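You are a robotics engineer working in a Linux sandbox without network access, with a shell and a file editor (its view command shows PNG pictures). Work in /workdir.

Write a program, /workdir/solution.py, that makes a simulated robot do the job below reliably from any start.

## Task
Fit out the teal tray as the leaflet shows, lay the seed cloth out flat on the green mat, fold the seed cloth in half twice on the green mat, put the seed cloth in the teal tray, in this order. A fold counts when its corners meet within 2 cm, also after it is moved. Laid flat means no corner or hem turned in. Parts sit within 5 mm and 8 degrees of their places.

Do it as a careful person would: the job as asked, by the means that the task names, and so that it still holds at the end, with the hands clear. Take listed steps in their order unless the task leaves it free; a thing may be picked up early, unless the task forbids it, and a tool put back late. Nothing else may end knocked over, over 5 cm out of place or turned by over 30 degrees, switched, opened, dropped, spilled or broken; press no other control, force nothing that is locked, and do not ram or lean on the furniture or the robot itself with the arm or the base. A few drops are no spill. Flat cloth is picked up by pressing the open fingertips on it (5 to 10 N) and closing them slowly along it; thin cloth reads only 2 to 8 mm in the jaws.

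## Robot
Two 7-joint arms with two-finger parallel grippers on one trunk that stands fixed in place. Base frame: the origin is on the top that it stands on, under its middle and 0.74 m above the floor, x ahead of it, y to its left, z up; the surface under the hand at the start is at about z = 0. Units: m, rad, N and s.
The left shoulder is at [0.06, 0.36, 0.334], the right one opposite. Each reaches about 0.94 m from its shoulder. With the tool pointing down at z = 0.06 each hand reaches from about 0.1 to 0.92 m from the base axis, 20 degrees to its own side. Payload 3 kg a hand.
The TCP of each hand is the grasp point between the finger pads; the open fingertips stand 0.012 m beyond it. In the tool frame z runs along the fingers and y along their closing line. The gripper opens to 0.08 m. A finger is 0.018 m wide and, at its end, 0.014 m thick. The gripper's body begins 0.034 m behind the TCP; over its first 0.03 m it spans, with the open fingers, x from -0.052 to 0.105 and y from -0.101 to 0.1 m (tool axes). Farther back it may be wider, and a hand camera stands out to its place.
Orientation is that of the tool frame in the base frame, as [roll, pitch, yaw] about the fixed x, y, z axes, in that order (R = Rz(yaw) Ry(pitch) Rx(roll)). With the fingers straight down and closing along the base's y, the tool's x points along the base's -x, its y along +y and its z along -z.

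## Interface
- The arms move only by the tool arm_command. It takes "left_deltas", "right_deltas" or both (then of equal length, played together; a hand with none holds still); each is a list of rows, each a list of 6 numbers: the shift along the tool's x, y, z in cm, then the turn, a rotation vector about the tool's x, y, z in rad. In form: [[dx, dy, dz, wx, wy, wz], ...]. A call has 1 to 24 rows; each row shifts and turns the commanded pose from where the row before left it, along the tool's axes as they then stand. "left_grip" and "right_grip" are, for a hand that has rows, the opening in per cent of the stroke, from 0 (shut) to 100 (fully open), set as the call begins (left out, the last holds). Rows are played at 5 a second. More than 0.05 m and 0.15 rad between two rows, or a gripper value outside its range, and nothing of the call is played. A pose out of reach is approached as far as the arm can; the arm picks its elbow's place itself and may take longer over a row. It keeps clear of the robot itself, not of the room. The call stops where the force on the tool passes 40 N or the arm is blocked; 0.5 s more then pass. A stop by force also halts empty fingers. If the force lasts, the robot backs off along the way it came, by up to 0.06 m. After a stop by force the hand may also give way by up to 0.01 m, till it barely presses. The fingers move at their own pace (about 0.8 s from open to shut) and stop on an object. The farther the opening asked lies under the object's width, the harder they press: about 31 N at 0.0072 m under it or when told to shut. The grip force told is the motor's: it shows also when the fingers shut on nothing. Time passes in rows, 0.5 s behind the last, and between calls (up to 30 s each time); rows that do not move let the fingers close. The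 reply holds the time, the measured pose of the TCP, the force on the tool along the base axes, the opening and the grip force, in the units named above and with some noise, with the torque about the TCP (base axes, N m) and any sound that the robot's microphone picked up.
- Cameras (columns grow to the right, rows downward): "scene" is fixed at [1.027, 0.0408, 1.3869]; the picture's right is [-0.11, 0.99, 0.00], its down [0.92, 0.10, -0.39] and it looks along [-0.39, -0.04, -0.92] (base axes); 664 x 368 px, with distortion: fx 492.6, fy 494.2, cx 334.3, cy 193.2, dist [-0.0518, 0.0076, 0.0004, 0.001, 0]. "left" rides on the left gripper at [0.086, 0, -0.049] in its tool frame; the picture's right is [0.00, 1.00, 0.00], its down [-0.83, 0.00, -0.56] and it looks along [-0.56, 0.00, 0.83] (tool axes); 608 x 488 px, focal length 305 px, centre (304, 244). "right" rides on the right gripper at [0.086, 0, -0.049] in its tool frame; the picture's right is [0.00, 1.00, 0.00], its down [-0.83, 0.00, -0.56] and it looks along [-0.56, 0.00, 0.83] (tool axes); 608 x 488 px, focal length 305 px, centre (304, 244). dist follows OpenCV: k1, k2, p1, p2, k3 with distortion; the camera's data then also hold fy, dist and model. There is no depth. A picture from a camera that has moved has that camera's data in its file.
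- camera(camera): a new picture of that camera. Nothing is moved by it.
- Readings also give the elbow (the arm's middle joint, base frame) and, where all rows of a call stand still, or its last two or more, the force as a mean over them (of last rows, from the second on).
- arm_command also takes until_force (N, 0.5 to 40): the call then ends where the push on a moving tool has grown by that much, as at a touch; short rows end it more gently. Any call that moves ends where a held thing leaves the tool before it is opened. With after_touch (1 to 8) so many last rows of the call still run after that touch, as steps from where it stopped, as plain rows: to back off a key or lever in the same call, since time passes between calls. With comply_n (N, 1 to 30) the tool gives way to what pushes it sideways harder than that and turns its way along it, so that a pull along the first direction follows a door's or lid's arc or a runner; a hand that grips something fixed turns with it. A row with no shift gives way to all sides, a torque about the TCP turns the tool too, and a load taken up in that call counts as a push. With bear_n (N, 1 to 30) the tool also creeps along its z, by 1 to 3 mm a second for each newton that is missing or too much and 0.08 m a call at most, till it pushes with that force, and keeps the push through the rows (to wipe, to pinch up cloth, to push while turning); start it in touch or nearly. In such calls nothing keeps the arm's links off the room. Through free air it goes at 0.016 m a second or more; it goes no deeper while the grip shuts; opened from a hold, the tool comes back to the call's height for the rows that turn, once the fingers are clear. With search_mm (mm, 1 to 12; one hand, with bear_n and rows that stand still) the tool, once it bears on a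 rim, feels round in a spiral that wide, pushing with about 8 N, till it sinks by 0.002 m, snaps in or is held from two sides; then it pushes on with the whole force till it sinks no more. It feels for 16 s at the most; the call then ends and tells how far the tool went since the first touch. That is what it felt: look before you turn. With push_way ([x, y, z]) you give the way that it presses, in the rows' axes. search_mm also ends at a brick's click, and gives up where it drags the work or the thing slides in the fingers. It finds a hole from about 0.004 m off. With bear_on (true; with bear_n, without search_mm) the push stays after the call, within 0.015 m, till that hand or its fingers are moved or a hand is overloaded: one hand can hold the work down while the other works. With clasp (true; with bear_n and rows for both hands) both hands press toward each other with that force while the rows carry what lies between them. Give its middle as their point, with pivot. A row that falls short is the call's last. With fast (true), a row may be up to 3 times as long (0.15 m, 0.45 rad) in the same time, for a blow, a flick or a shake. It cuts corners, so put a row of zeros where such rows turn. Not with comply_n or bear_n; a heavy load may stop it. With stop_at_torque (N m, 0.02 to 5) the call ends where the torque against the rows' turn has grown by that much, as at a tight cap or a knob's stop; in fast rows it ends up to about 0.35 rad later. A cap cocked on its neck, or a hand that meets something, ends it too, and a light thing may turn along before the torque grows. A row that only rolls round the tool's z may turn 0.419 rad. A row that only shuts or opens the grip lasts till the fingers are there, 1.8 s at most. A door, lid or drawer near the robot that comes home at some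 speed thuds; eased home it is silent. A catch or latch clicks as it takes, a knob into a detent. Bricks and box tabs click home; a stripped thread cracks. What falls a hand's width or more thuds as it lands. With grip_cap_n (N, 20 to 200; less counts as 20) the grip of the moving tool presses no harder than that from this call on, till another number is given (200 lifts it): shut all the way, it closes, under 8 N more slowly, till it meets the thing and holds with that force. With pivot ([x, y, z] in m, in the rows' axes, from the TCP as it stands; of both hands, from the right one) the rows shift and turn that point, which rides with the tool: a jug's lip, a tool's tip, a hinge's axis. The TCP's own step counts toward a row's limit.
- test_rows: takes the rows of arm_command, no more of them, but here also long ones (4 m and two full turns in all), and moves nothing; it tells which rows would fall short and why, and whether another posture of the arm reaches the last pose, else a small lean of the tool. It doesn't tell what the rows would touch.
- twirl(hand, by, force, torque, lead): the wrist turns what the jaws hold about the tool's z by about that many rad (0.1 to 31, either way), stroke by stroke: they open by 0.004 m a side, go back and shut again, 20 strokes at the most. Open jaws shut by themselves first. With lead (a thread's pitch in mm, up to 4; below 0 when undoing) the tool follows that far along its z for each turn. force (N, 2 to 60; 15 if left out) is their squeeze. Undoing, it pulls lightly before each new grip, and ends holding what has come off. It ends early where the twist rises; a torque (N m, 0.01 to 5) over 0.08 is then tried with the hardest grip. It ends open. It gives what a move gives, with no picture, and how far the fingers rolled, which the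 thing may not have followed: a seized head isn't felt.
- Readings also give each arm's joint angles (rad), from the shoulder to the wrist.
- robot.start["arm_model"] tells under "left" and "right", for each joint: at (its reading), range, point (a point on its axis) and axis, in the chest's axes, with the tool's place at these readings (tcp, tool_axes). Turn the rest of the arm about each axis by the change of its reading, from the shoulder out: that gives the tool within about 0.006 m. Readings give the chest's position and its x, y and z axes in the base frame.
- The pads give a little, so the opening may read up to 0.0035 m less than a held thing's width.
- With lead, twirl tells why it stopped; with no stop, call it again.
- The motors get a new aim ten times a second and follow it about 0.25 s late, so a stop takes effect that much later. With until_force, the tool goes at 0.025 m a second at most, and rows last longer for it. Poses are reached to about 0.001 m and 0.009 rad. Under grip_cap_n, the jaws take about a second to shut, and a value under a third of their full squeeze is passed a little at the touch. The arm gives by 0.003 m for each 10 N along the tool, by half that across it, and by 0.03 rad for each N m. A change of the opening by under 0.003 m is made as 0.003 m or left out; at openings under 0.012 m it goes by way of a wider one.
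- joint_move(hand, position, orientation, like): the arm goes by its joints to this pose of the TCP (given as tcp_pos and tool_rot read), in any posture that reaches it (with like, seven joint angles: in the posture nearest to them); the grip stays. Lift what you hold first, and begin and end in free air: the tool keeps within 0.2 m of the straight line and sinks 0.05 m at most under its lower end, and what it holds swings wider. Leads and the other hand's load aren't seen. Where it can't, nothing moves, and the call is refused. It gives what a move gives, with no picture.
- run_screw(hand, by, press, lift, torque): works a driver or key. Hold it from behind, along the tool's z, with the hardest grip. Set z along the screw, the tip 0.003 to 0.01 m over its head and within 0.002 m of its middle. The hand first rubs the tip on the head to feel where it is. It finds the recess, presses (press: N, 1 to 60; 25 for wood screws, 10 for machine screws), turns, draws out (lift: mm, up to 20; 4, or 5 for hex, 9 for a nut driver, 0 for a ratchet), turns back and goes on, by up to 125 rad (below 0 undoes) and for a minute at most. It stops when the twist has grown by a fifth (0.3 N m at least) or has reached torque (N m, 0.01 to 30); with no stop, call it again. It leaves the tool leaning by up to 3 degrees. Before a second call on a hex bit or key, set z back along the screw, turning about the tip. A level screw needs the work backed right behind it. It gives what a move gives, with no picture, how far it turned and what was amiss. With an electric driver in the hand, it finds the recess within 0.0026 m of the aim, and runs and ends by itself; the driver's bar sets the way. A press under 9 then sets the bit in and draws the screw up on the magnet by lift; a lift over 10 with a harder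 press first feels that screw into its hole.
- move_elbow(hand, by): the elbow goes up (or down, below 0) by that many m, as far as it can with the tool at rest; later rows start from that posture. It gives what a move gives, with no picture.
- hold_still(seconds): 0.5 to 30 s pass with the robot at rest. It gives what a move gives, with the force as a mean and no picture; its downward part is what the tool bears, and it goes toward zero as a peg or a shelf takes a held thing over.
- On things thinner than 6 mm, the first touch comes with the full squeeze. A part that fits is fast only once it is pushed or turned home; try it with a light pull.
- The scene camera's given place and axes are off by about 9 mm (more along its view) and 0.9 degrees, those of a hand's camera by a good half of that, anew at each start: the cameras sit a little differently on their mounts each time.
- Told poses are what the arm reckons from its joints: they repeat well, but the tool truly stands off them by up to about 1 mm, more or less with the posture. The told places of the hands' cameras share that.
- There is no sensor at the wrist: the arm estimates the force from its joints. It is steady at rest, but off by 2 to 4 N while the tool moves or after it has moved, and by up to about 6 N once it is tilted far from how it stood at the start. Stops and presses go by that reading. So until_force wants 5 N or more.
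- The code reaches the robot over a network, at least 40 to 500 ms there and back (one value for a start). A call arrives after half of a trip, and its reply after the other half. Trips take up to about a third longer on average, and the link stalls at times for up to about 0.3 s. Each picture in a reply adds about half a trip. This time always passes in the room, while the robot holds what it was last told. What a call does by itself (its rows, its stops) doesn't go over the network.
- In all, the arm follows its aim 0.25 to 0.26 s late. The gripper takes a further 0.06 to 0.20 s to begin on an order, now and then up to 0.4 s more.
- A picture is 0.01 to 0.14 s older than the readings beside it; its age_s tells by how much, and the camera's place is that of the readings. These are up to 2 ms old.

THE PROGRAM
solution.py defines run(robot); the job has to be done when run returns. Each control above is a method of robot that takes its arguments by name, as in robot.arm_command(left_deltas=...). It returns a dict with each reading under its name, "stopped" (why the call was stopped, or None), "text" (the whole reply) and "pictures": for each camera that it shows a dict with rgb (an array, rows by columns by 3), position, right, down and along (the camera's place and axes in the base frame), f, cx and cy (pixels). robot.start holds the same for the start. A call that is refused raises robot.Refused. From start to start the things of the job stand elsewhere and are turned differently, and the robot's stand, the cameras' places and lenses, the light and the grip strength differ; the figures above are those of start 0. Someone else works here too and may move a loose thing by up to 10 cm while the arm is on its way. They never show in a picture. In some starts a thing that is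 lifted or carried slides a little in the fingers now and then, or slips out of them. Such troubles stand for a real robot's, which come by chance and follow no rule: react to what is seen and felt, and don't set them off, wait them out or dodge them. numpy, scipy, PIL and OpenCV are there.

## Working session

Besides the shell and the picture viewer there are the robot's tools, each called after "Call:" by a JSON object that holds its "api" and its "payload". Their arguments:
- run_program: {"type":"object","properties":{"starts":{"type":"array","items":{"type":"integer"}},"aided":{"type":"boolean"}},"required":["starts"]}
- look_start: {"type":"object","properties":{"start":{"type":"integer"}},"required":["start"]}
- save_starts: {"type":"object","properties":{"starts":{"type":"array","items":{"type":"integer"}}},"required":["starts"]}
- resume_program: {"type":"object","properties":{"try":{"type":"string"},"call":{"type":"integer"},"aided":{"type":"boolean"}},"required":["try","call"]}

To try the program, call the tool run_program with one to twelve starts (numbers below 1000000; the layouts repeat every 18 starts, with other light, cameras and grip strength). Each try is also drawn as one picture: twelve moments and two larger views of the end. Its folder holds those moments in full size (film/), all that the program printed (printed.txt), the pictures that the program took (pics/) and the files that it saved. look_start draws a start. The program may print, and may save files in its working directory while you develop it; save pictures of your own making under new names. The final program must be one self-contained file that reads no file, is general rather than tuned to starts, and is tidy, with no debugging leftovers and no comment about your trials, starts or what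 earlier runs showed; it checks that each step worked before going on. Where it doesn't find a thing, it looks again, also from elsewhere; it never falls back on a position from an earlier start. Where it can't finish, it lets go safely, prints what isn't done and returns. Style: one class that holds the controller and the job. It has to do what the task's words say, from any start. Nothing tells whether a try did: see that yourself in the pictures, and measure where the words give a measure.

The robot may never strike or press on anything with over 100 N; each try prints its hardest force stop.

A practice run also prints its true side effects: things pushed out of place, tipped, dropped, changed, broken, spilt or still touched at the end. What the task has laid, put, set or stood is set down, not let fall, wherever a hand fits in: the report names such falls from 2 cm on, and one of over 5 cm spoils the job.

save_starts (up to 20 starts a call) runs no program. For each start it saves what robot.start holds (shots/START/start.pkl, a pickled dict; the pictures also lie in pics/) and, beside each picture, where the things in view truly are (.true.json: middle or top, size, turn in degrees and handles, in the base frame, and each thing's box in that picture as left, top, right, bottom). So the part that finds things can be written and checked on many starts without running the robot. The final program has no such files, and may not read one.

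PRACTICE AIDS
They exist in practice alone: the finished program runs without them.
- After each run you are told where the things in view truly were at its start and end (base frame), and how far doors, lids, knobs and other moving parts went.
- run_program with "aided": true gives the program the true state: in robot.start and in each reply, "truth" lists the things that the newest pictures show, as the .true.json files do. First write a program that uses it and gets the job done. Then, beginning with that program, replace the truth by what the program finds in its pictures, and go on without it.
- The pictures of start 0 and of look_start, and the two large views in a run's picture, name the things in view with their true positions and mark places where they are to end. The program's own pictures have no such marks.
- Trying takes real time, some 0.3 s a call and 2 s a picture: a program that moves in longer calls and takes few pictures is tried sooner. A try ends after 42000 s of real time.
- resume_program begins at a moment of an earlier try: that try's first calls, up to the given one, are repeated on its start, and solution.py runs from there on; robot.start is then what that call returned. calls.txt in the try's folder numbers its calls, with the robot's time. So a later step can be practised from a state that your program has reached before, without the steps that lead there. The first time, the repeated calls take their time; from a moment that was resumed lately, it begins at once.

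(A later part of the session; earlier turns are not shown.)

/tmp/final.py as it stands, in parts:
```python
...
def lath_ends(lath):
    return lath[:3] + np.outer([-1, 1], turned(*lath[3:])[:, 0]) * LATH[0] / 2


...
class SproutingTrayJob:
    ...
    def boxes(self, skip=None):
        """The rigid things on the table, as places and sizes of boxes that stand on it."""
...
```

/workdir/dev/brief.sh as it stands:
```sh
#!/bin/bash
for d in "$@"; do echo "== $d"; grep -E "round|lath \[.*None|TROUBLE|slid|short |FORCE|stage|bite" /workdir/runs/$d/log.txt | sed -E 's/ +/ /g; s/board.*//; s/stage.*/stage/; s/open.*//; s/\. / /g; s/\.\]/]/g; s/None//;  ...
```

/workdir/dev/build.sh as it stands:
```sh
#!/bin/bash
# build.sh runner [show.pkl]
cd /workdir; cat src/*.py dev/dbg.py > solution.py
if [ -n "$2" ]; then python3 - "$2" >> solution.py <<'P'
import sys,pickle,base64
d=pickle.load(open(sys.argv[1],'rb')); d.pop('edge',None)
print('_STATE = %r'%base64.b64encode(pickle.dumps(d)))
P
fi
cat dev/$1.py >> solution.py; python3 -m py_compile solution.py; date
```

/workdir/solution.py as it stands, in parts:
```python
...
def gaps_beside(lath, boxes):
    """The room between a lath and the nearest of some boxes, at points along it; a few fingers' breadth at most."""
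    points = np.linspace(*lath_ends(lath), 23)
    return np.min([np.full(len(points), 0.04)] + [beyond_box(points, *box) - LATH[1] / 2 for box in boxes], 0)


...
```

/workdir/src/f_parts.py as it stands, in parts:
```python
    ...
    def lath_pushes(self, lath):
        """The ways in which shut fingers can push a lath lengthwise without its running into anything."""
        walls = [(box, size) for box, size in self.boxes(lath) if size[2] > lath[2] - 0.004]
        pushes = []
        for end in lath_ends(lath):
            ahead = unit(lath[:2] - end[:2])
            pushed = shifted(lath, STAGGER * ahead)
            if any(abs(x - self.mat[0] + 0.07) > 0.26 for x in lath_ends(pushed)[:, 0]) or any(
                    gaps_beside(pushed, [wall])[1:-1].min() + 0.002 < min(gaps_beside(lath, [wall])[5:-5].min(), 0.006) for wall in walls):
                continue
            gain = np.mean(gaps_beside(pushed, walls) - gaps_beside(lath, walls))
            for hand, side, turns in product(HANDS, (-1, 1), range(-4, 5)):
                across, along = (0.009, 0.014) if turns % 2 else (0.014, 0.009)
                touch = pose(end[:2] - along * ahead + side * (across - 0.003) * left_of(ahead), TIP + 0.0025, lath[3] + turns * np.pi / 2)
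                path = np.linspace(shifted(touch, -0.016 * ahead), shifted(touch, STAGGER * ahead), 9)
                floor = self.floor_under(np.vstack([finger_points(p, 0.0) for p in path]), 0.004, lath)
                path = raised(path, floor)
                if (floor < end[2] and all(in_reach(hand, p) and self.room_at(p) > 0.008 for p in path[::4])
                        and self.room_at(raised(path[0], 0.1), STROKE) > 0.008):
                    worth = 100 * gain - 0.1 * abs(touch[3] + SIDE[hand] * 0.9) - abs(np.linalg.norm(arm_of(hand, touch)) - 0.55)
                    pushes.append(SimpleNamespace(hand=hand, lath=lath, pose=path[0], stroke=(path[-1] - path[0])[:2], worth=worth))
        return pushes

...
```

```bash
cd /workdir && dev/brief.sh 146_start4 | cut -c1-420; sleep 400; cat /tmp/a4.txt /tmp/b4.txt; pgrep -f t_same
```

```text
== 146_start4
 25.8 round | lath [ 560 -230 22] [0 0 0]  ([0.56, -0.233, 0.022], 90.0, 0)| lath [ 560 -287 22] [-0 0 0]  ([0.56, -0.287, 0.022], 90.0, 0)| lath [ 577 -147 14] [-0 -0 82]  ([0.577, -0.146, 0.012], 175.0, 90)| lath [ 356 -231 8] [-85 -2 -11]  ([0.356, -0.233, 0.006], 4.0, 0)|stage| bite 12.0 | stage|slid over by left
111.5 round | lath [ 560 -259 22] [0 0 0]  ([0.56, -0.261, 0.022], 90.0, 0)| lath [ 356 -231 8] [-85 -2 -10]  ([0.356, -0.233, 0.006], 4.0, 0)| lath [660 96 7] [-91 0 0]  ([0.66, 0.096, 0.006], 179.0, 0)| lath [ 560 -231 22] [0 0 0]  ([0.56, -0.233, 0.022], 90.0, 0)| bite 9.0 | short 1.0
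178.2 round | lath [ 560 -259 22] [0 0 0]  ([0.56, -0.261, 0.022], 90.0, 0)| lath [ 356 -230 8] [-85 -2 -10]  ([0.356, -0.233, 0.006], 4.0, 0)| lath [ 560 -230 22] [0 0 0]  ([0.56, -0.233, 0.022], 90.0, 0)| bite 8.0 | stage| bite 9.0 | short 0.6
274.2 round | lath [ 560 -258 22] [0 0 0]  ([0.56, -0.261, 0.022], 90.0, 0)| lath [ 560 -230 22] [0 0 0]  ([0.56, -0.233, 0.022], 90.0, 0)
323.2 round | lath [ 510 -229 27] [ 0 0 -38] | lath [ 512 -259 22] [ 1 2 -3]  ([0.511, -0.262, 0.021], 90.0, 4)
372.0 round |TROUBLE no loose lath was found
393.6 round | lath [ 560 -230 22] [-0 0 0]  ([0.56, -0.233, 0.022], 90.0, 0)| lath [ 465 -258 21] [-1 -5 -2]  ([0.464, -0.26, 0.02], 89.0, 4)| bite 9.0 | stage| bite 9.0 | short 0.4
498.2 round | lath [ 465 -259 19] [-1 -4 -6]  ([0.464, -0.26, 0.02], 89.0, 4)| bite 9.0 | stage| bite 9.0 | short -0.7
600.9 round |
74 rounds
140_start109 159_ only new [ 475 -437   11][ 0  0 31] None
140_start109 215_ only new [ 476 -435    7][ 0  0 -4] None
23810
```

```bash
cd /workdir && sleep 60; cat /tmp/b4.txt; dev/build.sh r_crowd
```

```text
140_start109 159_ only new [ 475 -437   11][ 0  0 31] None
140_start109 215_ only new [ 476 -435    7][ 0  0 -4] None
81 rounds
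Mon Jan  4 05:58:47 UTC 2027
```

Call:
{"api": "run_program", "payload": {"starts": [22,4,40,17,7,12,2,8], "aided": true}}

```text
start 22: the program ran to its end; ended at 530 s after 295 calls; force stops 0; side effects: none; picture: runs/147_start22/film.png
truly, at the start (base frame, m): teal tray middle [0.522, 0.372, 0.016], turned 94.0 degrees; bamboo lath middle [0.356, -0.233, 0.006], turned 4.0 degrees; bamboo lath middle [0.56, -0.287, 0.022], turned 90.0 degrees; bamboo lath middle [0.56, -0.233, 0.022], turned 90.0 degrees; bamboo lath middle [0.577, -0.146, 0.012], turned 175.0 degrees; white seed label middle [0.391, -0.23, 0.049], turned 90.0 degrees; seed cloth middle [0.447, 0.104, 0.026], its own corners [[0.55, 0.122, 0.013], [0.466, 0.117, 0.001], [0.357, 0.12, 0.001], [0.464, 0.063, 0.04]], 15% lying open; green mat top [0.51, 0.055, 0.0], turned 90.0 degrees; teal tray top [0.528, 0.372, 0.016], turned 94.0 degrees; parts board middle [0.53, -0.26, 0.014], turned 90.0 degrees
truly, at the end (base frame, m): teal tray middle [0.521, 0.374, 0.016], turned 94.0 degrees; bamboo lath middle [0.527, 0.401, 0.01], turned 94.0 degrees; bamboo lath middle [0.533, 0.297, 0.01], turned -87.0 degrees; bamboo lath middle [0.531, 0.35, 0.01], turned -86.0 degrees; bamboo lath middle [0.523, 0.453, 0.01], turned -87.0 degrees; white seed label middle [0.391, -0.23, 0.049], turned 90.0 degrees; seed cloth middle [0.447, 0.104, 0.026], its own corners [[0.55, 0.122, 0.013], [0.466, 0.117, 0.001], [0.357, 0.12, 0.001], [0.464, 0.063, 0.04]], 15% lying open; green mat top [0.51, 0.055, 0.0], turned 90.0 degrees; teal tray top [0.528, 0.375, 0.016], turned 94.0 degrees; parts board middle [0.53, -0.26, 0.014], turned 90.0 degrees

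start 4: the program ran to its end; ended at 538 s after 254 calls; force stops 0; side effects: none; picture: runs/147_start4/film.png
truly, at the start (base frame, m): teal tray middle [0.522, 0.372, 0.016], turned 94.0 degrees; bamboo lath middle [0.356, -0.233, 0.006], turned 4.0 degrees; bamboo lath middle [0.56, -0.287, 0.022], turned 90.0 degrees; bamboo lath middle [0.56, -0.233, 0.022], turned 90.0 degrees; bamboo lath middle [0.577, -0.146, 0.012], turned 175.0 degrees; white seed label middle [0.391, -0.23, 0.049], turned 90.0 degrees; seed cloth middle [0.447, 0.104, 0.026], its own corners [[0.55, 0.122, 0.013], [0.466, 0.117, 0.001], [0.357, 0.12, 0.001], [0.464, 0.063, 0.04]], 15% lying open; green mat top [0.51, 0.055, 0.0], turned 90.0 degrees; teal tray top [0.528, 0.372, 0.016], turned 94.0 degrees; parts board middle [0.53, -0.26, 0.014], turned 90.0 degrees
truly, at the end (base frame, m): teal tray middle [0.521, 0.375, 0.016], turned 93.0 degrees; bamboo lath middle [0.526, 0.402, 0.01], turned 94.0 degrees; bamboo lath middle [0.529, 0.35, 0.01], turned -87.0 degrees; bamboo lath middle [0.533, 0.298, 0.01], turned -87.0 degrees; bamboo lath middle [0.523, 0.454, 0.01], turned -87.0 degrees; white seed label middle [0.391, -0.23, 0.049], turned 90.0 degrees; seed cloth middle [0.447, 0.104, 0.026], its own corners [[0.55, 0.122, 0.013], [0.466, 0.117, 0.001], [0.357, 0.12, 0.001], [0.464, 0.063, 0.04]], 15% lying open; green mat top [0.51, 0.055, 0.0], turned 90.0 degrees; teal tray top [0.528, 0.375, 0.016], turned 93.0 degrees; parts board middle [0.53, -0.26, 0.014], turned 90.0 degrees

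start 40: the program ran to its end; ended at 453 s after 255 calls; force stops 0; side effects: none; picture: runs/147_start40/film.png
truly, at the start (base frame, m): teal tray middle [0.522, 0.372, 0.016], turned 94.0 degrees; bamboo lath middle [0.356, -0.233, 0.006], turned 4.0 degrees; bamboo lath middle [0.56, -0.287, 0.022], turned 90.0 degrees; bamboo lath middle [0.56, -0.233, 0.022], turned 90.0 degrees; bamboo lath middle [0.577, -0.146, 0.012], turned 175.0 degrees; white seed label middle [0.391, -0.23, 0.049], turned 90.0 degrees; seed cloth middle [0.447, 0.104, 0.026], its own corners [[0.55, 0.122, 0.013], [0.466, 0.117, 0.001], [0.357, 0.12, 0.001], [0.464, 0.063, 0.04]], 15% lying open; green mat top [0.51, 0.055, 0.0], turned 90.0 degrees; teal tray top [0.528, 0.372, 0.016], turned 94.0 degrees; parts board middle [0.53, -0.26, 0.014], turned 90.0 degrees
truly, at the end (base frame, m): teal tray middle [0.521, 0.373, 0.016], turned 94.0 degrees; bamboo lath middle [0.526, 0.4, 0.01], turned 93.0 degrees; bamboo lath middle [0.533, 0.296, 0.01], turned -87.0 degrees; bamboo lath middle [0.529, 0.348, 0.01], turned -87.0 degrees; bamboo lath middle [0.522, 0.452, 0.01], turned -87.0 degrees; white seed label middle [0.391, -0.23, 0.049], turned 90.0 degrees; seed cloth middle [0.447, 0.104, 0.026], its own corners [[0.55, 0.122, 0.013], [0.466, 0.117, 0.001], [0.357, 0.12, 0.001], [0.464, 0.063, 0.04]], 15% lying open; green mat top [0.51, 0.055, 0.0], turned 90.0 degrees; teal tray top [0.528, 0.374, 0.016], turned 94.0 degrees; parts board middle [0.53, -0.26, 0.014], turned 90.0 degrees

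start 17: the program ran to its end; ended at 537 s after 300 calls; force stops 0; side effects: none; picture: runs/147_start17/film.png
truly, at the start (base frame, m): teal tray middle [0.522, 0.37, 0.016], turned 86.0 degrees; bamboo lath middle [0.461, -0.39, 0.012], turned -86.0 degrees; bamboo lath middle [0.539, -0.297, 0.022], turned 95.0 degrees; bamboo lath middle [0.535, -0.243, 0.022], turned 95.0 degrees; bamboo lath middle [0.529, -0.156, 0.006], turned -85.0 degrees; white seed label middle [0.366, -0.255, 0.049], turned 95.0 degrees; seed cloth middle [0.513, 0.03, 0.025], its own corners [[0.621, 0.017, 0.031], [0.548, 0.04, 0.001], [0.424, 0.037, 0.001], [0.541, 0.002, 0.033]], 15% lying open; green mat top [0.51, 0.055, 0.0], turned 90.0 degrees; teal tray top [0.529, 0.37, 0.016], turned 86.0 degrees; parts board middle [0.507, -0.273, 0.014], turned 95.0 degrees; leaflet middle [0.189, 0.063, 0.133], turned 84.0 degrees
truly, at the end (base frame, m): teal tray middle [0.522, 0.371, 0.016], turned 86.0 degrees; bamboo lath middle [0.534, 0.448, 0.01], turned 86.0 degrees; bamboo lath middle [0.524, 0.293, 0.01], turned 86.0 degrees; bamboo lath middle [0.529, 0.344, 0.01], turned 87.0 degrees; bamboo lath middle [0.53, 0.397, 0.01], turned -94.0 degrees; white seed label middle [0.366, -0.255, 0.049], turned 95.0 degrees; seed cloth middle [0.513, 0.03, 0.025], its own corners [[0.621, 0.017, 0.03], [0.548, 0.04, 0.001], [0.424, 0.037, 0.001], [0.541, 0.002, 0.033]], 15% lying open; green mat top [0.51, 0.055, 0.0], turned 90.0 degrees; teal tray top [0.529, 0.37, 0.016], turned 86.0 degrees; parts board middle [0.507, -0.273, 0.014], turned 95.0 degrees

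start 7: the program ran to its end; ended at 464 s after 258 calls; force stops 0; side effects: none; picture: runs/147_start7/film.png
truly, at the start (base frame, m): teal tray middle [0.508, 0.233, 0.016], turned 88.0 degrees; bamboo lath middle [0.456, -0.515, 0.018], turned 108.0 degrees; bamboo lath middle [0.548, -0.435, 0.022], turned 89.0 degrees; bamboo lath middle [0.549, -0.381, 0.022], turned 89.0 degrees; bamboo lath middle [0.512, -0.314, 0.022], turned 94.0 degrees; white seed label middle [0.381, -0.374, 0.049], turned 89.0 degrees; seed cloth middle [0.515, -0.073, 0.024], its own corners [[0.618, -0.055, 0.026], [0.548, -0.05, 0.001], [0.447, -0.044, 0.001], [0.551, -0.106, 0.001]], 15% lying open; green mat top [0.51, -0.095, 0.0], turned 90.0 degrees; teal tray top [0.515, 0.232, 0.016], turned 88.0 degrees; parts board middle [0.519, -0.408, 0.014], turned 89.0 degrees; leaflet middle [0.195, -0.077, 0.133], turned 90.0 degrees
truly, at the end (base frame, m): teal tray middle [0.508, 0.233, 0.016], turned 88.0 degrees; bamboo lath middle [0.516, 0.259, 0.01], turned 88.0 degrees; bamboo lath middle [0.512, 0.207, 0.01], turned 88.0 degrees; bamboo lath middle [0.511, 0.155, 0.01], turned 88.0 degrees; bamboo lath middle [0.517, 0.31, 0.01], turned 88.0 degrees; white seed label middle [0.38, -0.374, 0.049], turned 89.0 degrees; seed cloth middle [0.515, -0.073, 0.024], its own corners [[0.618, -0.055, 0.026], [0.548, -0.05, 0.001], [0.447, -0.044, 0.001], [0.551, -0.106, 0.001]], 15% lying open; green mat top [0.51, -0.095, 0.0], turned 90.0 degrees; teal tray top [0.515, 0.233, 0.016], turned 88.0 degrees; parts board middle [0.519, -0.408, 0.014], turned 89.0 degrees

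start 12: the program ran to its end; ended at 534 s after 303 calls; force stops 0; side effects: none; picture: runs/147_start12/film.png
truly, at the start (base frame, m): teal tray middle [0.536, 0.227, 0.016], turned 79.0 degrees; bamboo lath middle [0.569, -0.535, 0.015], turned 63.0 degrees; bamboo lath middle [0.556, -0.444, 0.022], turned 91.0 degrees; bamboo lath middle [0.555, -0.39, 0.022], turned 91.0 degrees; bamboo lath middle [0.612, -0.336, 0.022], turned 86.0 degrees; white seed label middle [0.386, -0.39, 0.049], turned 91.0 degrees; seed cloth middle [0.513, -0.054, 0.021], its own corners [[0.611, -0.07, 0.013], [0.545, -0.035, 0.001], [0.427, -0.02, 0.001], [0.536, -0.104, 0.001]], 15% lying open; green mat top [0.51, -0.095, 0.0], turned 90.0 degrees; teal tray top [0.542, 0.225, 0.016], turned 79.0 degrees; parts board middle [0.526, -0.417, 0.014], turned 91.0 degrees; leaflet middle [0.208, -0.085, 0.133], turned 83.0 degrees
truly, at the end (base frame, m): teal tray middle [0.536, 0.227, 0.016], turned 79.0 degrees; bamboo lath middle [0.549, 0.251, 0.01], turned 78.0 degrees; bamboo lath middle [0.537, 0.201, 0.01], turned 79.0 degrees; bamboo lath middle [0.528, 0.149, 0.01], turned 79.0 degrees; bamboo lath middle [0.558, 0.302, 0.01], turned 79.0 degrees; white seed label middle [0.386, -0.39, 0.049], turned 91.0 degrees; seed cloth middle [0.513, -0.054, 0.021], its own corners [[0.611, -0.07, 0.013], [0.545, -0.035, 0.001], [0.427, -0.02, 0.001], [0.536, -0.104, 0.001]], 15% lying open; green mat top [0.51, -0.095, 0.0], turned 90.0 degrees; teal tray top [0.543, 0.226, 0.016], turned 79.0 degrees; parts board middle [0.526, -0.417, 0.014], turned 91.0 degrees

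start 2: the program ran to its end; ended at 540 s after 264 calls; force stops 0; side effects: none; picture: runs/147_start2/film.png
truly, at the start (base frame, m): teal tray middle [0.536, 0.38, 0.016], turned 88.0 degrees; bamboo lath middle [0.459, -0.391, 0.006], turned -82.0 degrees; bamboo lath middle [0.56, -0.287, 0.022], turned 90.0 degrees; bamboo lath middle [0.56, -0.233, 0.022], turned 90.0 degrees; bamboo lath middle [0.537, -0.169, 0.022], turned -90.0 degrees; white seed label middle [0.391, -0.23, 0.049], turned 90.0 degrees; seed cloth middle [0.506, 0.066, 0.024], its own corners [[0.611, 0.073, 0.005], [0.519, 0.092, 0.001], [0.425, 0.088, 0.001], [0.503, 0.024, 0.001]], 16% lying open; green mat top [0.51, 0.055, 0.0], turned 90.0 degrees; teal tray top [0.542, 0.38, 0.016], turned 88.0 degrees; parts board middle [0.53, -0.26, 0.014], turned 90.0 degrees
truly, at the end (base frame, m): teal tray middle [0.536, 0.381, 0.016], turned 88.0 degrees; bamboo lath middle [0.543, 0.408, 0.01], turned -92.0 degrees; bamboo lath middle [0.54, 0.304, 0.01], turned 88.0 degrees; bamboo lath middle [0.542, 0.356, 0.01], turned -92.0 degrees; bamboo lath middle [0.544, 0.459, 0.01], turned 88.0 degrees; white seed label middle [0.392, -0.23, 0.049], turned 90.0 degrees; seed cloth middle [0.506, 0.066, 0.024], its own corners [[0.611, 0.073, 0.005], [0.519, 0.092, 0.001], [0.425, 0.088, 0.001], [0.503, 0.024, 0.001]], 16% lying open; teal tray top [0.542, 0.381, 0.016], turned 88.0 degrees; parts board middle [0.53, -0.26, 0.014], turned 90.0 degrees; leaflet middle [0.208, 0.024, 0.133], turned 82.0 degrees

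start 8: the program ran to its end; ended at 486 s after 261 calls; force stops 0; side effects: none; picture: runs/147_start8/film.png
truly, at the start (base frame, m): teal tray middle [0.53, 0.331, 0.016], turned 84.0 degrees; bamboo lath middle [0.58, -0.466, 0.016], turned 148.0 degrees; bamboo lath middle [0.547, -0.345, 0.022], turned 94.0 degrees; bamboo lath middle [0.543, -0.291, 0.022], turned 94.0 degrees; bamboo lath middle [0.599, -0.211, 0.016], turned 101.0 degrees; white seed label middle [0.374, -0.3, 0.049], turned 94.0 degrees; seed cloth middle [0.433, 0.049, 0.026], its own corners [[0.541, 0.042, 0.011], [0.457, 0.052, 0.002], [0.346, 0.091, 0.001], [0.447, 0.005, 0.024]], 15% lying open; green mat top [0.51, 0.005, 0.0], turned 90.0 degrees; teal tray top [0.537, 0.33, 0.016], turned 84.0 degrees; parts board middle [0.515, -0.32, 0.014], turned 94.0 degrees; leaflet middle [0.196, -0.021, 0.133], turned 81.0 degrees
truly, at the end (base frame, m): teal tray middle [0.53, 0.333, 0.016], turned 84.0 degrees; bamboo lath middle [0.544, 0.411, 0.01], turned -96.0 degrees; bamboo lath middle [0.528, 0.255, 0.01], turned -96.0 degrees; bamboo lath middle [0.533, 0.307, 0.01], turned -96.0 degrees; bamboo lath middle [0.539, 0.359, 0.01], turned -96.0 degrees; white seed label middle [0.374, -0.3, 0.049], turned 94.0 degrees; seed cloth middle [0.433, 0.049, 0.026], its own corners [[0.541, 0.042, 0.011], [0.457, 0.052, 0.002], [0.346, 0.091, 0.001], [0.447, 0.005, 0.024]], 15% lying open; green mat top [0.51, 0.005, 0.0], turned 90.0 degrees; teal tray top [0.537, 0.332, 0.016], turned 84.0 degrees; parts board middle [0.515, -0.32, 0.014], turned 94.0 degrees
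```

```bash
cd /workdir; for s in 22 4 40 17 7 12 2 8; do echo "== $s: $(grep -E "push |TROUBLE|FORCE|SHORT" runs/147_start$s/log.txt | sed -E 's/array//g; s/ +/ /g' | cut -c1-70 | tr '\n' '|')"; done
python3 - <<'E'
p='src/f_parts.py'; s=open(p).read()
s=s.replace("self.boxes(lath) if size[2] > lath[2] - 0.004]","self.boxes(lath) if size[2] > lath_ends(lath)[:, 2].min() - 0.004]")
old=s[s.index("            if any(abs(x - self.mat[0] + 0.07)"):s.index("            gain = np.mean")]
s=s.replace(old,'''            on_table = all(0.17 < x < self.mat[0] + 0.19 for x in lath_ends(pushed)[:, 0])
            clear = all(gaps_beside(pushed, [wall])[1:-1].min() + 0.002 > min(gaps_beside(lath, [wall])[5:-5].min(), 0.006) for wall in walls)
            if not (on_table and clear):
                continue
''')
open(p,'w').write(s)
E
cat dev/final.py | head -60; python3 dev/final.py; wc -l solution.py; grep -nE "NOTE|LOG\(|SHOW|TRUE|open\(|print" solution.py
```

```text
== 22:  184.7 SHORT right [ 0.345 -0.142 0.082 1.651 -0.045 0. ] off 2 [ 0.5 |TROUBLE what was held slipped from the fingers| push 2 (([ 560., -256., 22.]), ([-61., 0.]), np.float64(-0.1))| 356.1 SHORT right [0.646 0.16 0.115 1.571 0. 0. ] off 184 [ 0.76 0.6 |TROUBLE what was held slipped from the fingers|
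== 4:  push 2 (([ 559., -231., 22.]), ([-61., -0.]), np.float64(-0.07))|
== 40:  push 2 (([ 559., -254., 22.]), ([-61., 0.]), np.float64(-0.14))|
== 17: TROUBLE a lath could not be taken| 219.3 SHORT right [ 0.521 -0.158 0.03 0.089 0.004 0. ] off 2 [ 0.53 0|TROUBLE a lath could not be taken| push 2 (([ 536., -267., 22.]), ([-61., -6.]), np.float64(-0.1))| 409.5 SHORT right [ 0.5 -0.445 0.38 0.3 0. 0. ] off 105 [ 1. -0.46 -0| 424.1 SHORT right [ 0.5 -0.445 0.38 0.3 0. 0. ] off 78 [ 0.9 -0.46 -0|
== 7:  push 2 (([ 549., -381., 22.]), ([-61., 1.]), np.float64(-0.09))|
== 12:  89.2 SHORT right [ 0.583 -0.334 0.098 -0.078 0.078 0. ] off 2 [ 0.63 |TROUBLE what was held slipped from the fingers|TROUBLE a lath could not be taken| push 2 (([ 554., -388., 22.]), ([-61., -1.]), np.float64(-0.17))| 391.8 SHORT right [ 0.6 -0.215 0.031 0. 0. 0. ] off 1 [ 0.55 0.6 -0.2|
== 2: TROUBLE a lath could not be taken| push 2 (([ 560., -258., 22.]), ([-61., 0.]), np.float64(-0.1))|
== 8:  push 2 (([ 544., -317., 22.]), ([-61., -4.]), np.float64(-0.08))| 413.6 SHORT right [0.66 0.035 0.115 1.571 0. 0. ] off 69 [ 0.63 0.59 |TROUBLE what was held slipped from the fingers|
"""Build the tidy solution.py from src/ (or to the path given)."""
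import ast, glob, sys, re
src = ''.join(open(f).read() for f in sorted(glob.glob('/workdir/src/*.py')))
DEBUG = {'LOG', 'NOTE', 'SHOW', 'SNAP', 'CN', 'HEMV', 'FULL', 'PARTS', 'TRAYERR', 'TRUE', 'KEEP'}
tree = ast.parse(src); drop, keep = set(), set()
for node in ast.walk(tree):
    if isinstance(node, ast.stmt) and not hasattr(node, 'body'):
        dbg = isinstance(node, ast.Expr) and isinstance(node.value, ast.Call) and getattr(node.value.func, 'id', '') in DEBUG
        dbg = dbg or (isinstance(node, ast.Assign) and getattr(node.targets[0], 'attr', '').startswith('_'))
        (drop if dbg else keep).update(range(node.lineno, node.end_lineno + 1))
assert not drop & keep, [src.split('\n')[k - 1] for k in drop & keep]
out = '\n'.join(l.rstrip() for k, l in enumerate(src.split('\n'), 1) if k not in drop)
out = re.sub(r'\n{4,}', '\n\n\n', out); out = re.sub(r'\n{3,}(?=    )', '\n\n', out).rstrip('\n') + '\n'
tree = ast.parse(out)
names = [n.id for n in ast.walk(tree) if isinstance(n, ast.Name) and isinstance(n.ctx, ast.Load)] + [n.attr for n in ast.walk(tree) if isinstance(n, ast.Attribute) and isinstance(n.ctx, ast.Load)]
import builtins
defined = set(dir(builtins))
for n in ast.walk(tree):
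    if isinstance(n, (ast.FunctionDef, ast.ClassDef)):
        defined.add(n.name)
        if n.name not in names and n.name not in ('run', '__init__'): print('unused def', n.name)
    if isinstance(n, ast.alias):
        defined.add(n.asname or n.name)
        if (n.asname or n.name) not in names: print('unused import', n.name)
    if isinstance(n, ast.FunctionDef):
        loads = {m.id for m in ast.walk(n) if isinstance(m, ast.Name) and isinstance(m.ctx, ast.Load)}
        stores = {m.id for m in ast.walk(n) if isinstance(m, ast.Name) and isinstance(m.ctx, ast.Store)} | {a.arg for a in n.args.args}
        if stores - loads - {'_'}: print('unused local', n.name, stores - loads - {'_'})
for n in tree.body:
    if isinstance(n, ast.Assign):
        defined.add(n.targets[0].id)
        if n.targets[0].id not in names: print('unused const', n.targets[0].id)
tops = [n for n in tree.body if isinstance(n, ast.FunctionDef)] + [m for n in tree.body if isinstance(n, ast.ClassDef) for m in n.body if isinstance(m, ast.FunctionDef)]
for n in tops:
    local = {m.id for m in ast.walk(n) if isinstance(m, ast.Name) and isinstance(m.ctx, ast.Store)} | {m.arg for m in ast.walk(n) if isinstance(m, ast.arg)} | {m.name for m in ast.walk(n) if isinstance(m, (ast.FunctionDef, ast.ExceptHandler))}
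    bad = {m.id for m in ast.walk(n) if isinstance(m, ast.Name) and isinstance(m.ctx, ast.Load)} - local - defined
    if bad: print('UNDEFINED', n.name, bad)
attrs = {m.attr for m in ast.walk(tree) if isinstance(m, ast.Attribute) and getattr(m.value, 'id', '') == 'self'}
stored = {m.attr for m in ast.walk(tree) if isinstance(m, ast.Attribute) and isinstance(m.ctx, ast.Store)}
if attrs - stored - defined: print('UNDEFINED attr', attrs - stored - defined)
open(sys.argv[1] if len(sys.argv) > 1 else '/workdir/solution.py', 'w').write(out)
print(out.count('\n'), 'lines; longest', max(map(len, out.split('\n'))))
2087 lines; longest 155
2087 solution.py
709:def is_open(shape):
1788:            if not stroked and is_open(shape) and shape.area > 0.94:
1797:            if in_vain or not flaws or not is_open(shape) or lies_flat(shape):
2082:            print(f"Stopped, because {trouble}. Not done: {'; '.join(STEPS[self.done:])}.")
```

```bash
cd /workdir && cp solution.py dev/old/final_148.py && cp -r src dev/old/src_148 && grep -nE "SHORT|unwind|ELBOW" runs/147_start17/log.txt | cut -c1-420; grep -n -B8 -A2 "409.5 SHORT" runs/147_start17/log.txt | cut -c1-160
```

```text
1:   unwind left [ 0.75 -0.27 -0.8   2.43 -0.31  1.12 -0.25] [-0.04 -0.2  -0.04  2.44 -0.12  1.07 -0.41] [ 0. -0.  0. -3.  1.  5.]
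28:   unwind left [ 0.76 -0.05 -0.59  2.26 -0.1   0.84 -2.56] [ 0.52 -0.04 -0.35  2.26 -0.09  0.84 -2.57] [-0.  0.  0.  3.  2. -2.]
45:   unwind left [ 0.59 -0.3  -0.73  2.49 -0.44  0.91 -1.41] [ 0.01 -0.22 -0.16  2.5  -0.24  0.85 -1.56] [ 0.  0.  0. -3.  2.  2.]
56: 219.3 SHORT right [ 0.521 -0.158  0.03   0.089  0.004  0.   ] off 2 [ 0.53  0.48 -0.09  2.35  0.16  0.31  0.22] [0.2529, -0.255, 0.5759] stopped in row 2 (right hand): the held thing left the tool; the commanded pose is now the measured one || right joints allow a turn about the tool's z of: [2.443, -4.712] stopped in row 2 (right hand): the held thing left the tool; the commanded pose is now the measured one
81:   unwind right [ 0.9  -0.23 -0.71  2.41 -0.2   1.11 -0.08] [ 0.18 -0.18 -0.    2.42 -0.05  1.1  -0.2 ] [ 0.  0. -0.  2. -3. -2.]
105: 409.5 SHORT right [ 0.5   -0.445  0.38   0.3    0.     0.   ] off 105 [ 1.   -0.46 -0.88  2.33 -0.39  1.14  0.06] [0.0629, -0.472, 0.6409] stopped in row 15 (right hand): the arm was blocked (forearm on something outside); the commanded pose is now the measured one || right joints allow a turn about the tool's z of: [2.094, -4.189] the right forearm leant on something, up to 71 N hardest press of base, trunk or 
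111: 424.1 SHORT right [ 0.5   -0.445  0.38   0.3    0.     0.   ] off 78 [ 0.9  -0.46 -0.83  2.33 -0.38  1.16 -0.  ] [0.0499, -0.47, 0.642] stopped in row 3 (right hand): the arm was blocked (forearm on something outside); the commanded pose is now the measured one || right joints allow a turn about the tool's z of: [2.269, -4.189] the right forearm leant on something, up to 43 N hardest press of base, trunk or arm 
117:   unwind right [ 1.01 -0.26 -0.82  2.42 -0.25  1.12 -0.04] [ 0.18 -0.18 -0.01  2.42 -0.05  1.09 -0.2 ] [-0.  0. -0. -2.  5. -3.]
97-     lath [ 490. -270.   22.] [ 5.  4. 54.] None ([0.49, -0.269, 0.021], 95.0, 4)
98-   hover right [-2.9 -0.2 -1.2] [0.57 0.57 0.5 ]
99-   bite 9.0 open 46 s -75
100- 388.4 lowered   r [ 606 -232   30] F[ 2 -2  2] w45.5 g0 |  rt375
101- 389.6 shut      r [ 606 -232   30] F[ 2 -2  2] w23.3 g26 |  rt376
102- 391.9 lifted    r [ 605 -233   98] F[ 1 -2 -2] w23.3 g26 |  rt378
103-   stage [0.54  0.175 0.006 0.    0.    0.   ] [0.615 0.175 0.015 0.    0.    0.   ]
104- 399.5 lowered   r [615 175  14] F[0 0 0] w23.3 g26 |  rt386
105: 409.5 SHORT right [ 0.5   -0.445  0.38   0.3    0.     0.   ] off 105 [ 1.   -0.46 -0.88  2.33 -0.39  1.14  0.06] [0.0629, -0.472, 0.6409] stopped in row 1
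106-   hover left [2.  0.4 9.5] [0.61 0.61 0.46]
107-   bite 9.0 open 46 s 40
```

```bash
cd /workdir && grep "409.5 SHORT" runs/147_start17/log.txt | cut -c300-700; head -5 runs/139_start96/calls.txt | cut -c1-200; echo; grep -lE "leant|blocked" runs/1[0-9][0-9]_*/log.txt | while read f; do echo "$f: $(grep -E 'leant|blocked' $f | sed -E 's/ +/ /g; s/stopped in row.*blocked//; s/; the commanded.*of: \[[^]]*\]//; s/hardest.*//' | head -2 | cut -c1-230 | tr '\n' '|')"; done | tail -30; grep -cE "blocked" runs/139_*/calls.txt runs/140_*/calls.txt | grep -v ":0"
```

```text
ut the tool's z of: [2.094, -4.189] the right forearm leant on something, up to 71 N hardest press of base, trunk or arm so far: 68 N stops so far: 1 stopped in row 15 (right hand): the arm was blocked (forearm on something outside); the commanded pose is now the measured one
1 1.6 s arm_command
2 1.8 s camera
3 2.2 s camera
4 5.7 s arm_command
5 5.9 s camera

runs/108_start18/log.txt:  939.8 pinch l [581 93 14] F[ 2 -1 2] w10.1 g31 | r [587 -60 15] F[ 0 -1 2] w2.9 g31 |  (forearm on the other arm); the commanded pose is now the me rt1858| 943.7 SHORT left [ 0.539 0.081 0.38 -1.934 0. 0. ] off 352 [ 0.39 0.62 0.08 2.06 -0.1 0.46 -1.35] [0.2889, 0.2589, 0.5439]  (forearm on the other arm); the commanded pose is now the measured one|
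runs/109_start33/log.txt:  139.1 SHORT right [ 0.55 -0.12 0.28 1.571 0.785 0. ] off 33 [-1.13 0.92 1.51 2.36 -0.35 0.48 -1.05] [0.2421, -0.5551, 0.522]  (forearm on something outside); the commanded pose is now the measured one| 142.6 SHORT right [ 0.5 -0.495 0.38 0.3 0. 0. ] off 420 [-1.13 0.92 1.51 2.36 -0.35 0.48 -1.05] [0.243, -0.5551, 0.5221]  (forearm on something outside); the commanded pose is now the measured one|
runs/110_start36/log.txt:  206.1 SHORT left [ 0.479 0.356 0.265 -0.4 -0.2 0. ] off 31 [ 0.12 -0.35 -0.13 2.56 -0.13 0.97 -1.06] [0.0288, 0.3742, 0.6591]  (forearm on something outside); the commanded pose is now the measured one| 206.1 SHORT right [ 0.479 -0.346 0.265 0.4 -0.2 0. ] off 199 [-1.09 0.97 1.61 2.33 -1.17 1.16 -2.02] [0.252, -0.5531, 0.5149]  (forearm on something outside); the commanded pose is now the measured one|
runs/110_start37/log.txt:  277.1 SHORT left [ 0.479 0.285 0.3 -0.4 -0.2 0. ] off 3 [ 0.3 -0.22 -0.11 2.37 -0.08 1.18 -0.2 ] [0.0711, 0.366, 0.66] ; the commanded pose is now the measured one| 277.1 SHORT right [ 0.479 -0.276 0.3 0.4 -0.2 0. ] off 12 [-1.52 0.69 1.92 2.31 -0.65 1.39 0.25] [0.146, -0.535, 0.5961] ; the commanded pose is now the measured one|
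runs/110_start39/log.txt:  162.8 SHORT left [ 0.479 0.226 0.335 -0.4 -0.2 0. ] off 5 [ 0.62 -0.22 -0.3 2.27 -0.09 1.28 -0.05] [0.0808, 0.3752, 0.6599]  (forearm on something outside); the commanded pose is now the measured one| 162.8 SHORT right [ 0.479 -0.216 0.335 0.4 -0.2 0. ] off 14 [-1.16 1.07 1.92 2.16 -0.87 1.71 0.56] [0.2371, -0.571, 0.5099]  (forearm on something outside); the commanded pose is now the measured one|
runs/110_start41/log.txt:  119.3 lowered l [ 423 -360 50] F[-1 2 0] w13.0 g38 |  (upper arm on something outside); the commanded pose is now rt175| 120.3 SHORT left [ 0.423 -0.36 0.05 -3.357 -0.007 0.014] off 3 [ 1.07 1.44 0.13 0.43 -0.14 1.25 -2.23] [0.2059, 0.071, 0.2921]  (hand on something outside); the commanded pose is now the measured one|
runs/123_start65/log.txt:  232.5 SHORT right [ 0.5 -0.445 0.38 0.3 0. 0. ] off 7 [ 0.69 -0.5 -0.77 2.31 -0.36 1.21 -0.18] [0.0212, -0.4669, 0.64]  (forearm on something outside); the commanded pose is now the measured one|
runs/124_start64/log.txt:  229.3 SHORT left [ 0.406 -0.047 0.03 -1.573 -0.002 -0.002] off 15 [ 0.57 0.59 0.25 2.22 -0.38 0.38 -0.44] [0.2531, 0.2119, 0.5521]  (hand on the other arm); the commanded pose is now the measured one| 229.3 SHORT right [ 6.070e-01 -9.900e-02 2.900e-02 2.926e+00 -2.000e-03 2.000e-03] off 15 [ 0.18 0.72 0.25 1.95 -0.34 0.51 -2.25] [0.3211, -0.2909, 0.5181]  (hand on the other arm); the commanded pose is now the measured one|
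runs/129_start74/log.txt:  911.1 stroked l [376 185 15] F[-2 1 -3] w24.8 g0 | r [385 -71 16] F[-1 1 -1] w24.6 g0 | ; the commanded pose is now the measured one rt1745|2042.0 stroked l [374 178 16] F[-2 0 -2] w24.6 g0 | r [391 -82 16] F[0 0 0] w24.6 g0 | ; the commanded pose is now the measured one rt4079|
runs/129_start80/log.txt: 1782.9 pinch l [456 130 15] F[-1 1 3] w9.7 g21 | r [605 62 12] F[0 1 3] w13.2 g17 |  (forearm on the other arm); the commanded pose is now the m rt3245|1784.8 SHORT left [ 0.456 0.13 0.03 -0.526 -0.002 -0. ] off 15 [-0.61 0.86 0.96 2.36 -1.33 0.69 0.88] [0.3191, 0.459, 0.5059]  (arm near the other arm); the commanded pose is now the measured one|
runs/136_start86/log.txt:  797.5 SHORT left [ 0.539 0.075 0.38 -1.571 0. 0. ] off 356 [ 0.5 0.53 0.02 2.26 -0.04 0.36 0.02] [0.2631, 0.2482, 0.564]  (arm near the other arm); the commanded pose is now the measured one| 797.5 SHORT right [ 0.539 -0.064 0.38 1.571 0. 0. ] off 365 [ 0.61 0.74 -0.05 1.83 0.06 0.57 -1.54] [0.2871, -0.205, 0.511]  (arm near the other arm); the commanded pose is now the measured one|
runs/136_start90/log.txt: 1786.6 stroked l [380 136 16] F[2 2 1] w25.1 g0 | r [ 374 -131 16] F[0 2 0] w24.5 g0 |  (forearm on something outside); the commanded pose is now t rt2996|
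runs/145_start35/log.txt:  222.6 SHORT right [ 0.5 -0.445 0.38 0.3 0. 0. ] off 12 [ 0.71 -0.49 -0.78 2.3 -0.35 1.22 -0.18] [0.0251, -0.4669, 0.6411] ; the commanded pose is now the measured one|
runs/146_start35/log.txt:  332.8 SHORT right [ 0.5 -0.445 0.38 0.3 0. 0. ] off 125 [ 1.07 -0.45 -0.92 2.33 -0.39 1.13 0.12] [0.0737, -0.471, 0.641]  (forearm on something outside); the commanded pose is now the measured one|
runs/147_start17/log.txt:  409.5 SHORT right [ 0.5 -0.445 0.38 0.3 0. 0. ] off 105 [ 1. -0.46 -0.88 2.33 -0.39 1.14 0.06] [0.0629, -0.472, 0.6409]  (forearm on something outside); the commanded pose is now the measured one| 424.1 SHORT right [ 0.5 -0.445 0.38 0.3 0. 0. ] off 78 [ 0.9 -0.46 -0.83 2.33 -0.38 1.16 -0. ] [0.0499, -0.47, 0.642]  (forearm on something outside); the commanded pose is now the measured one|
```

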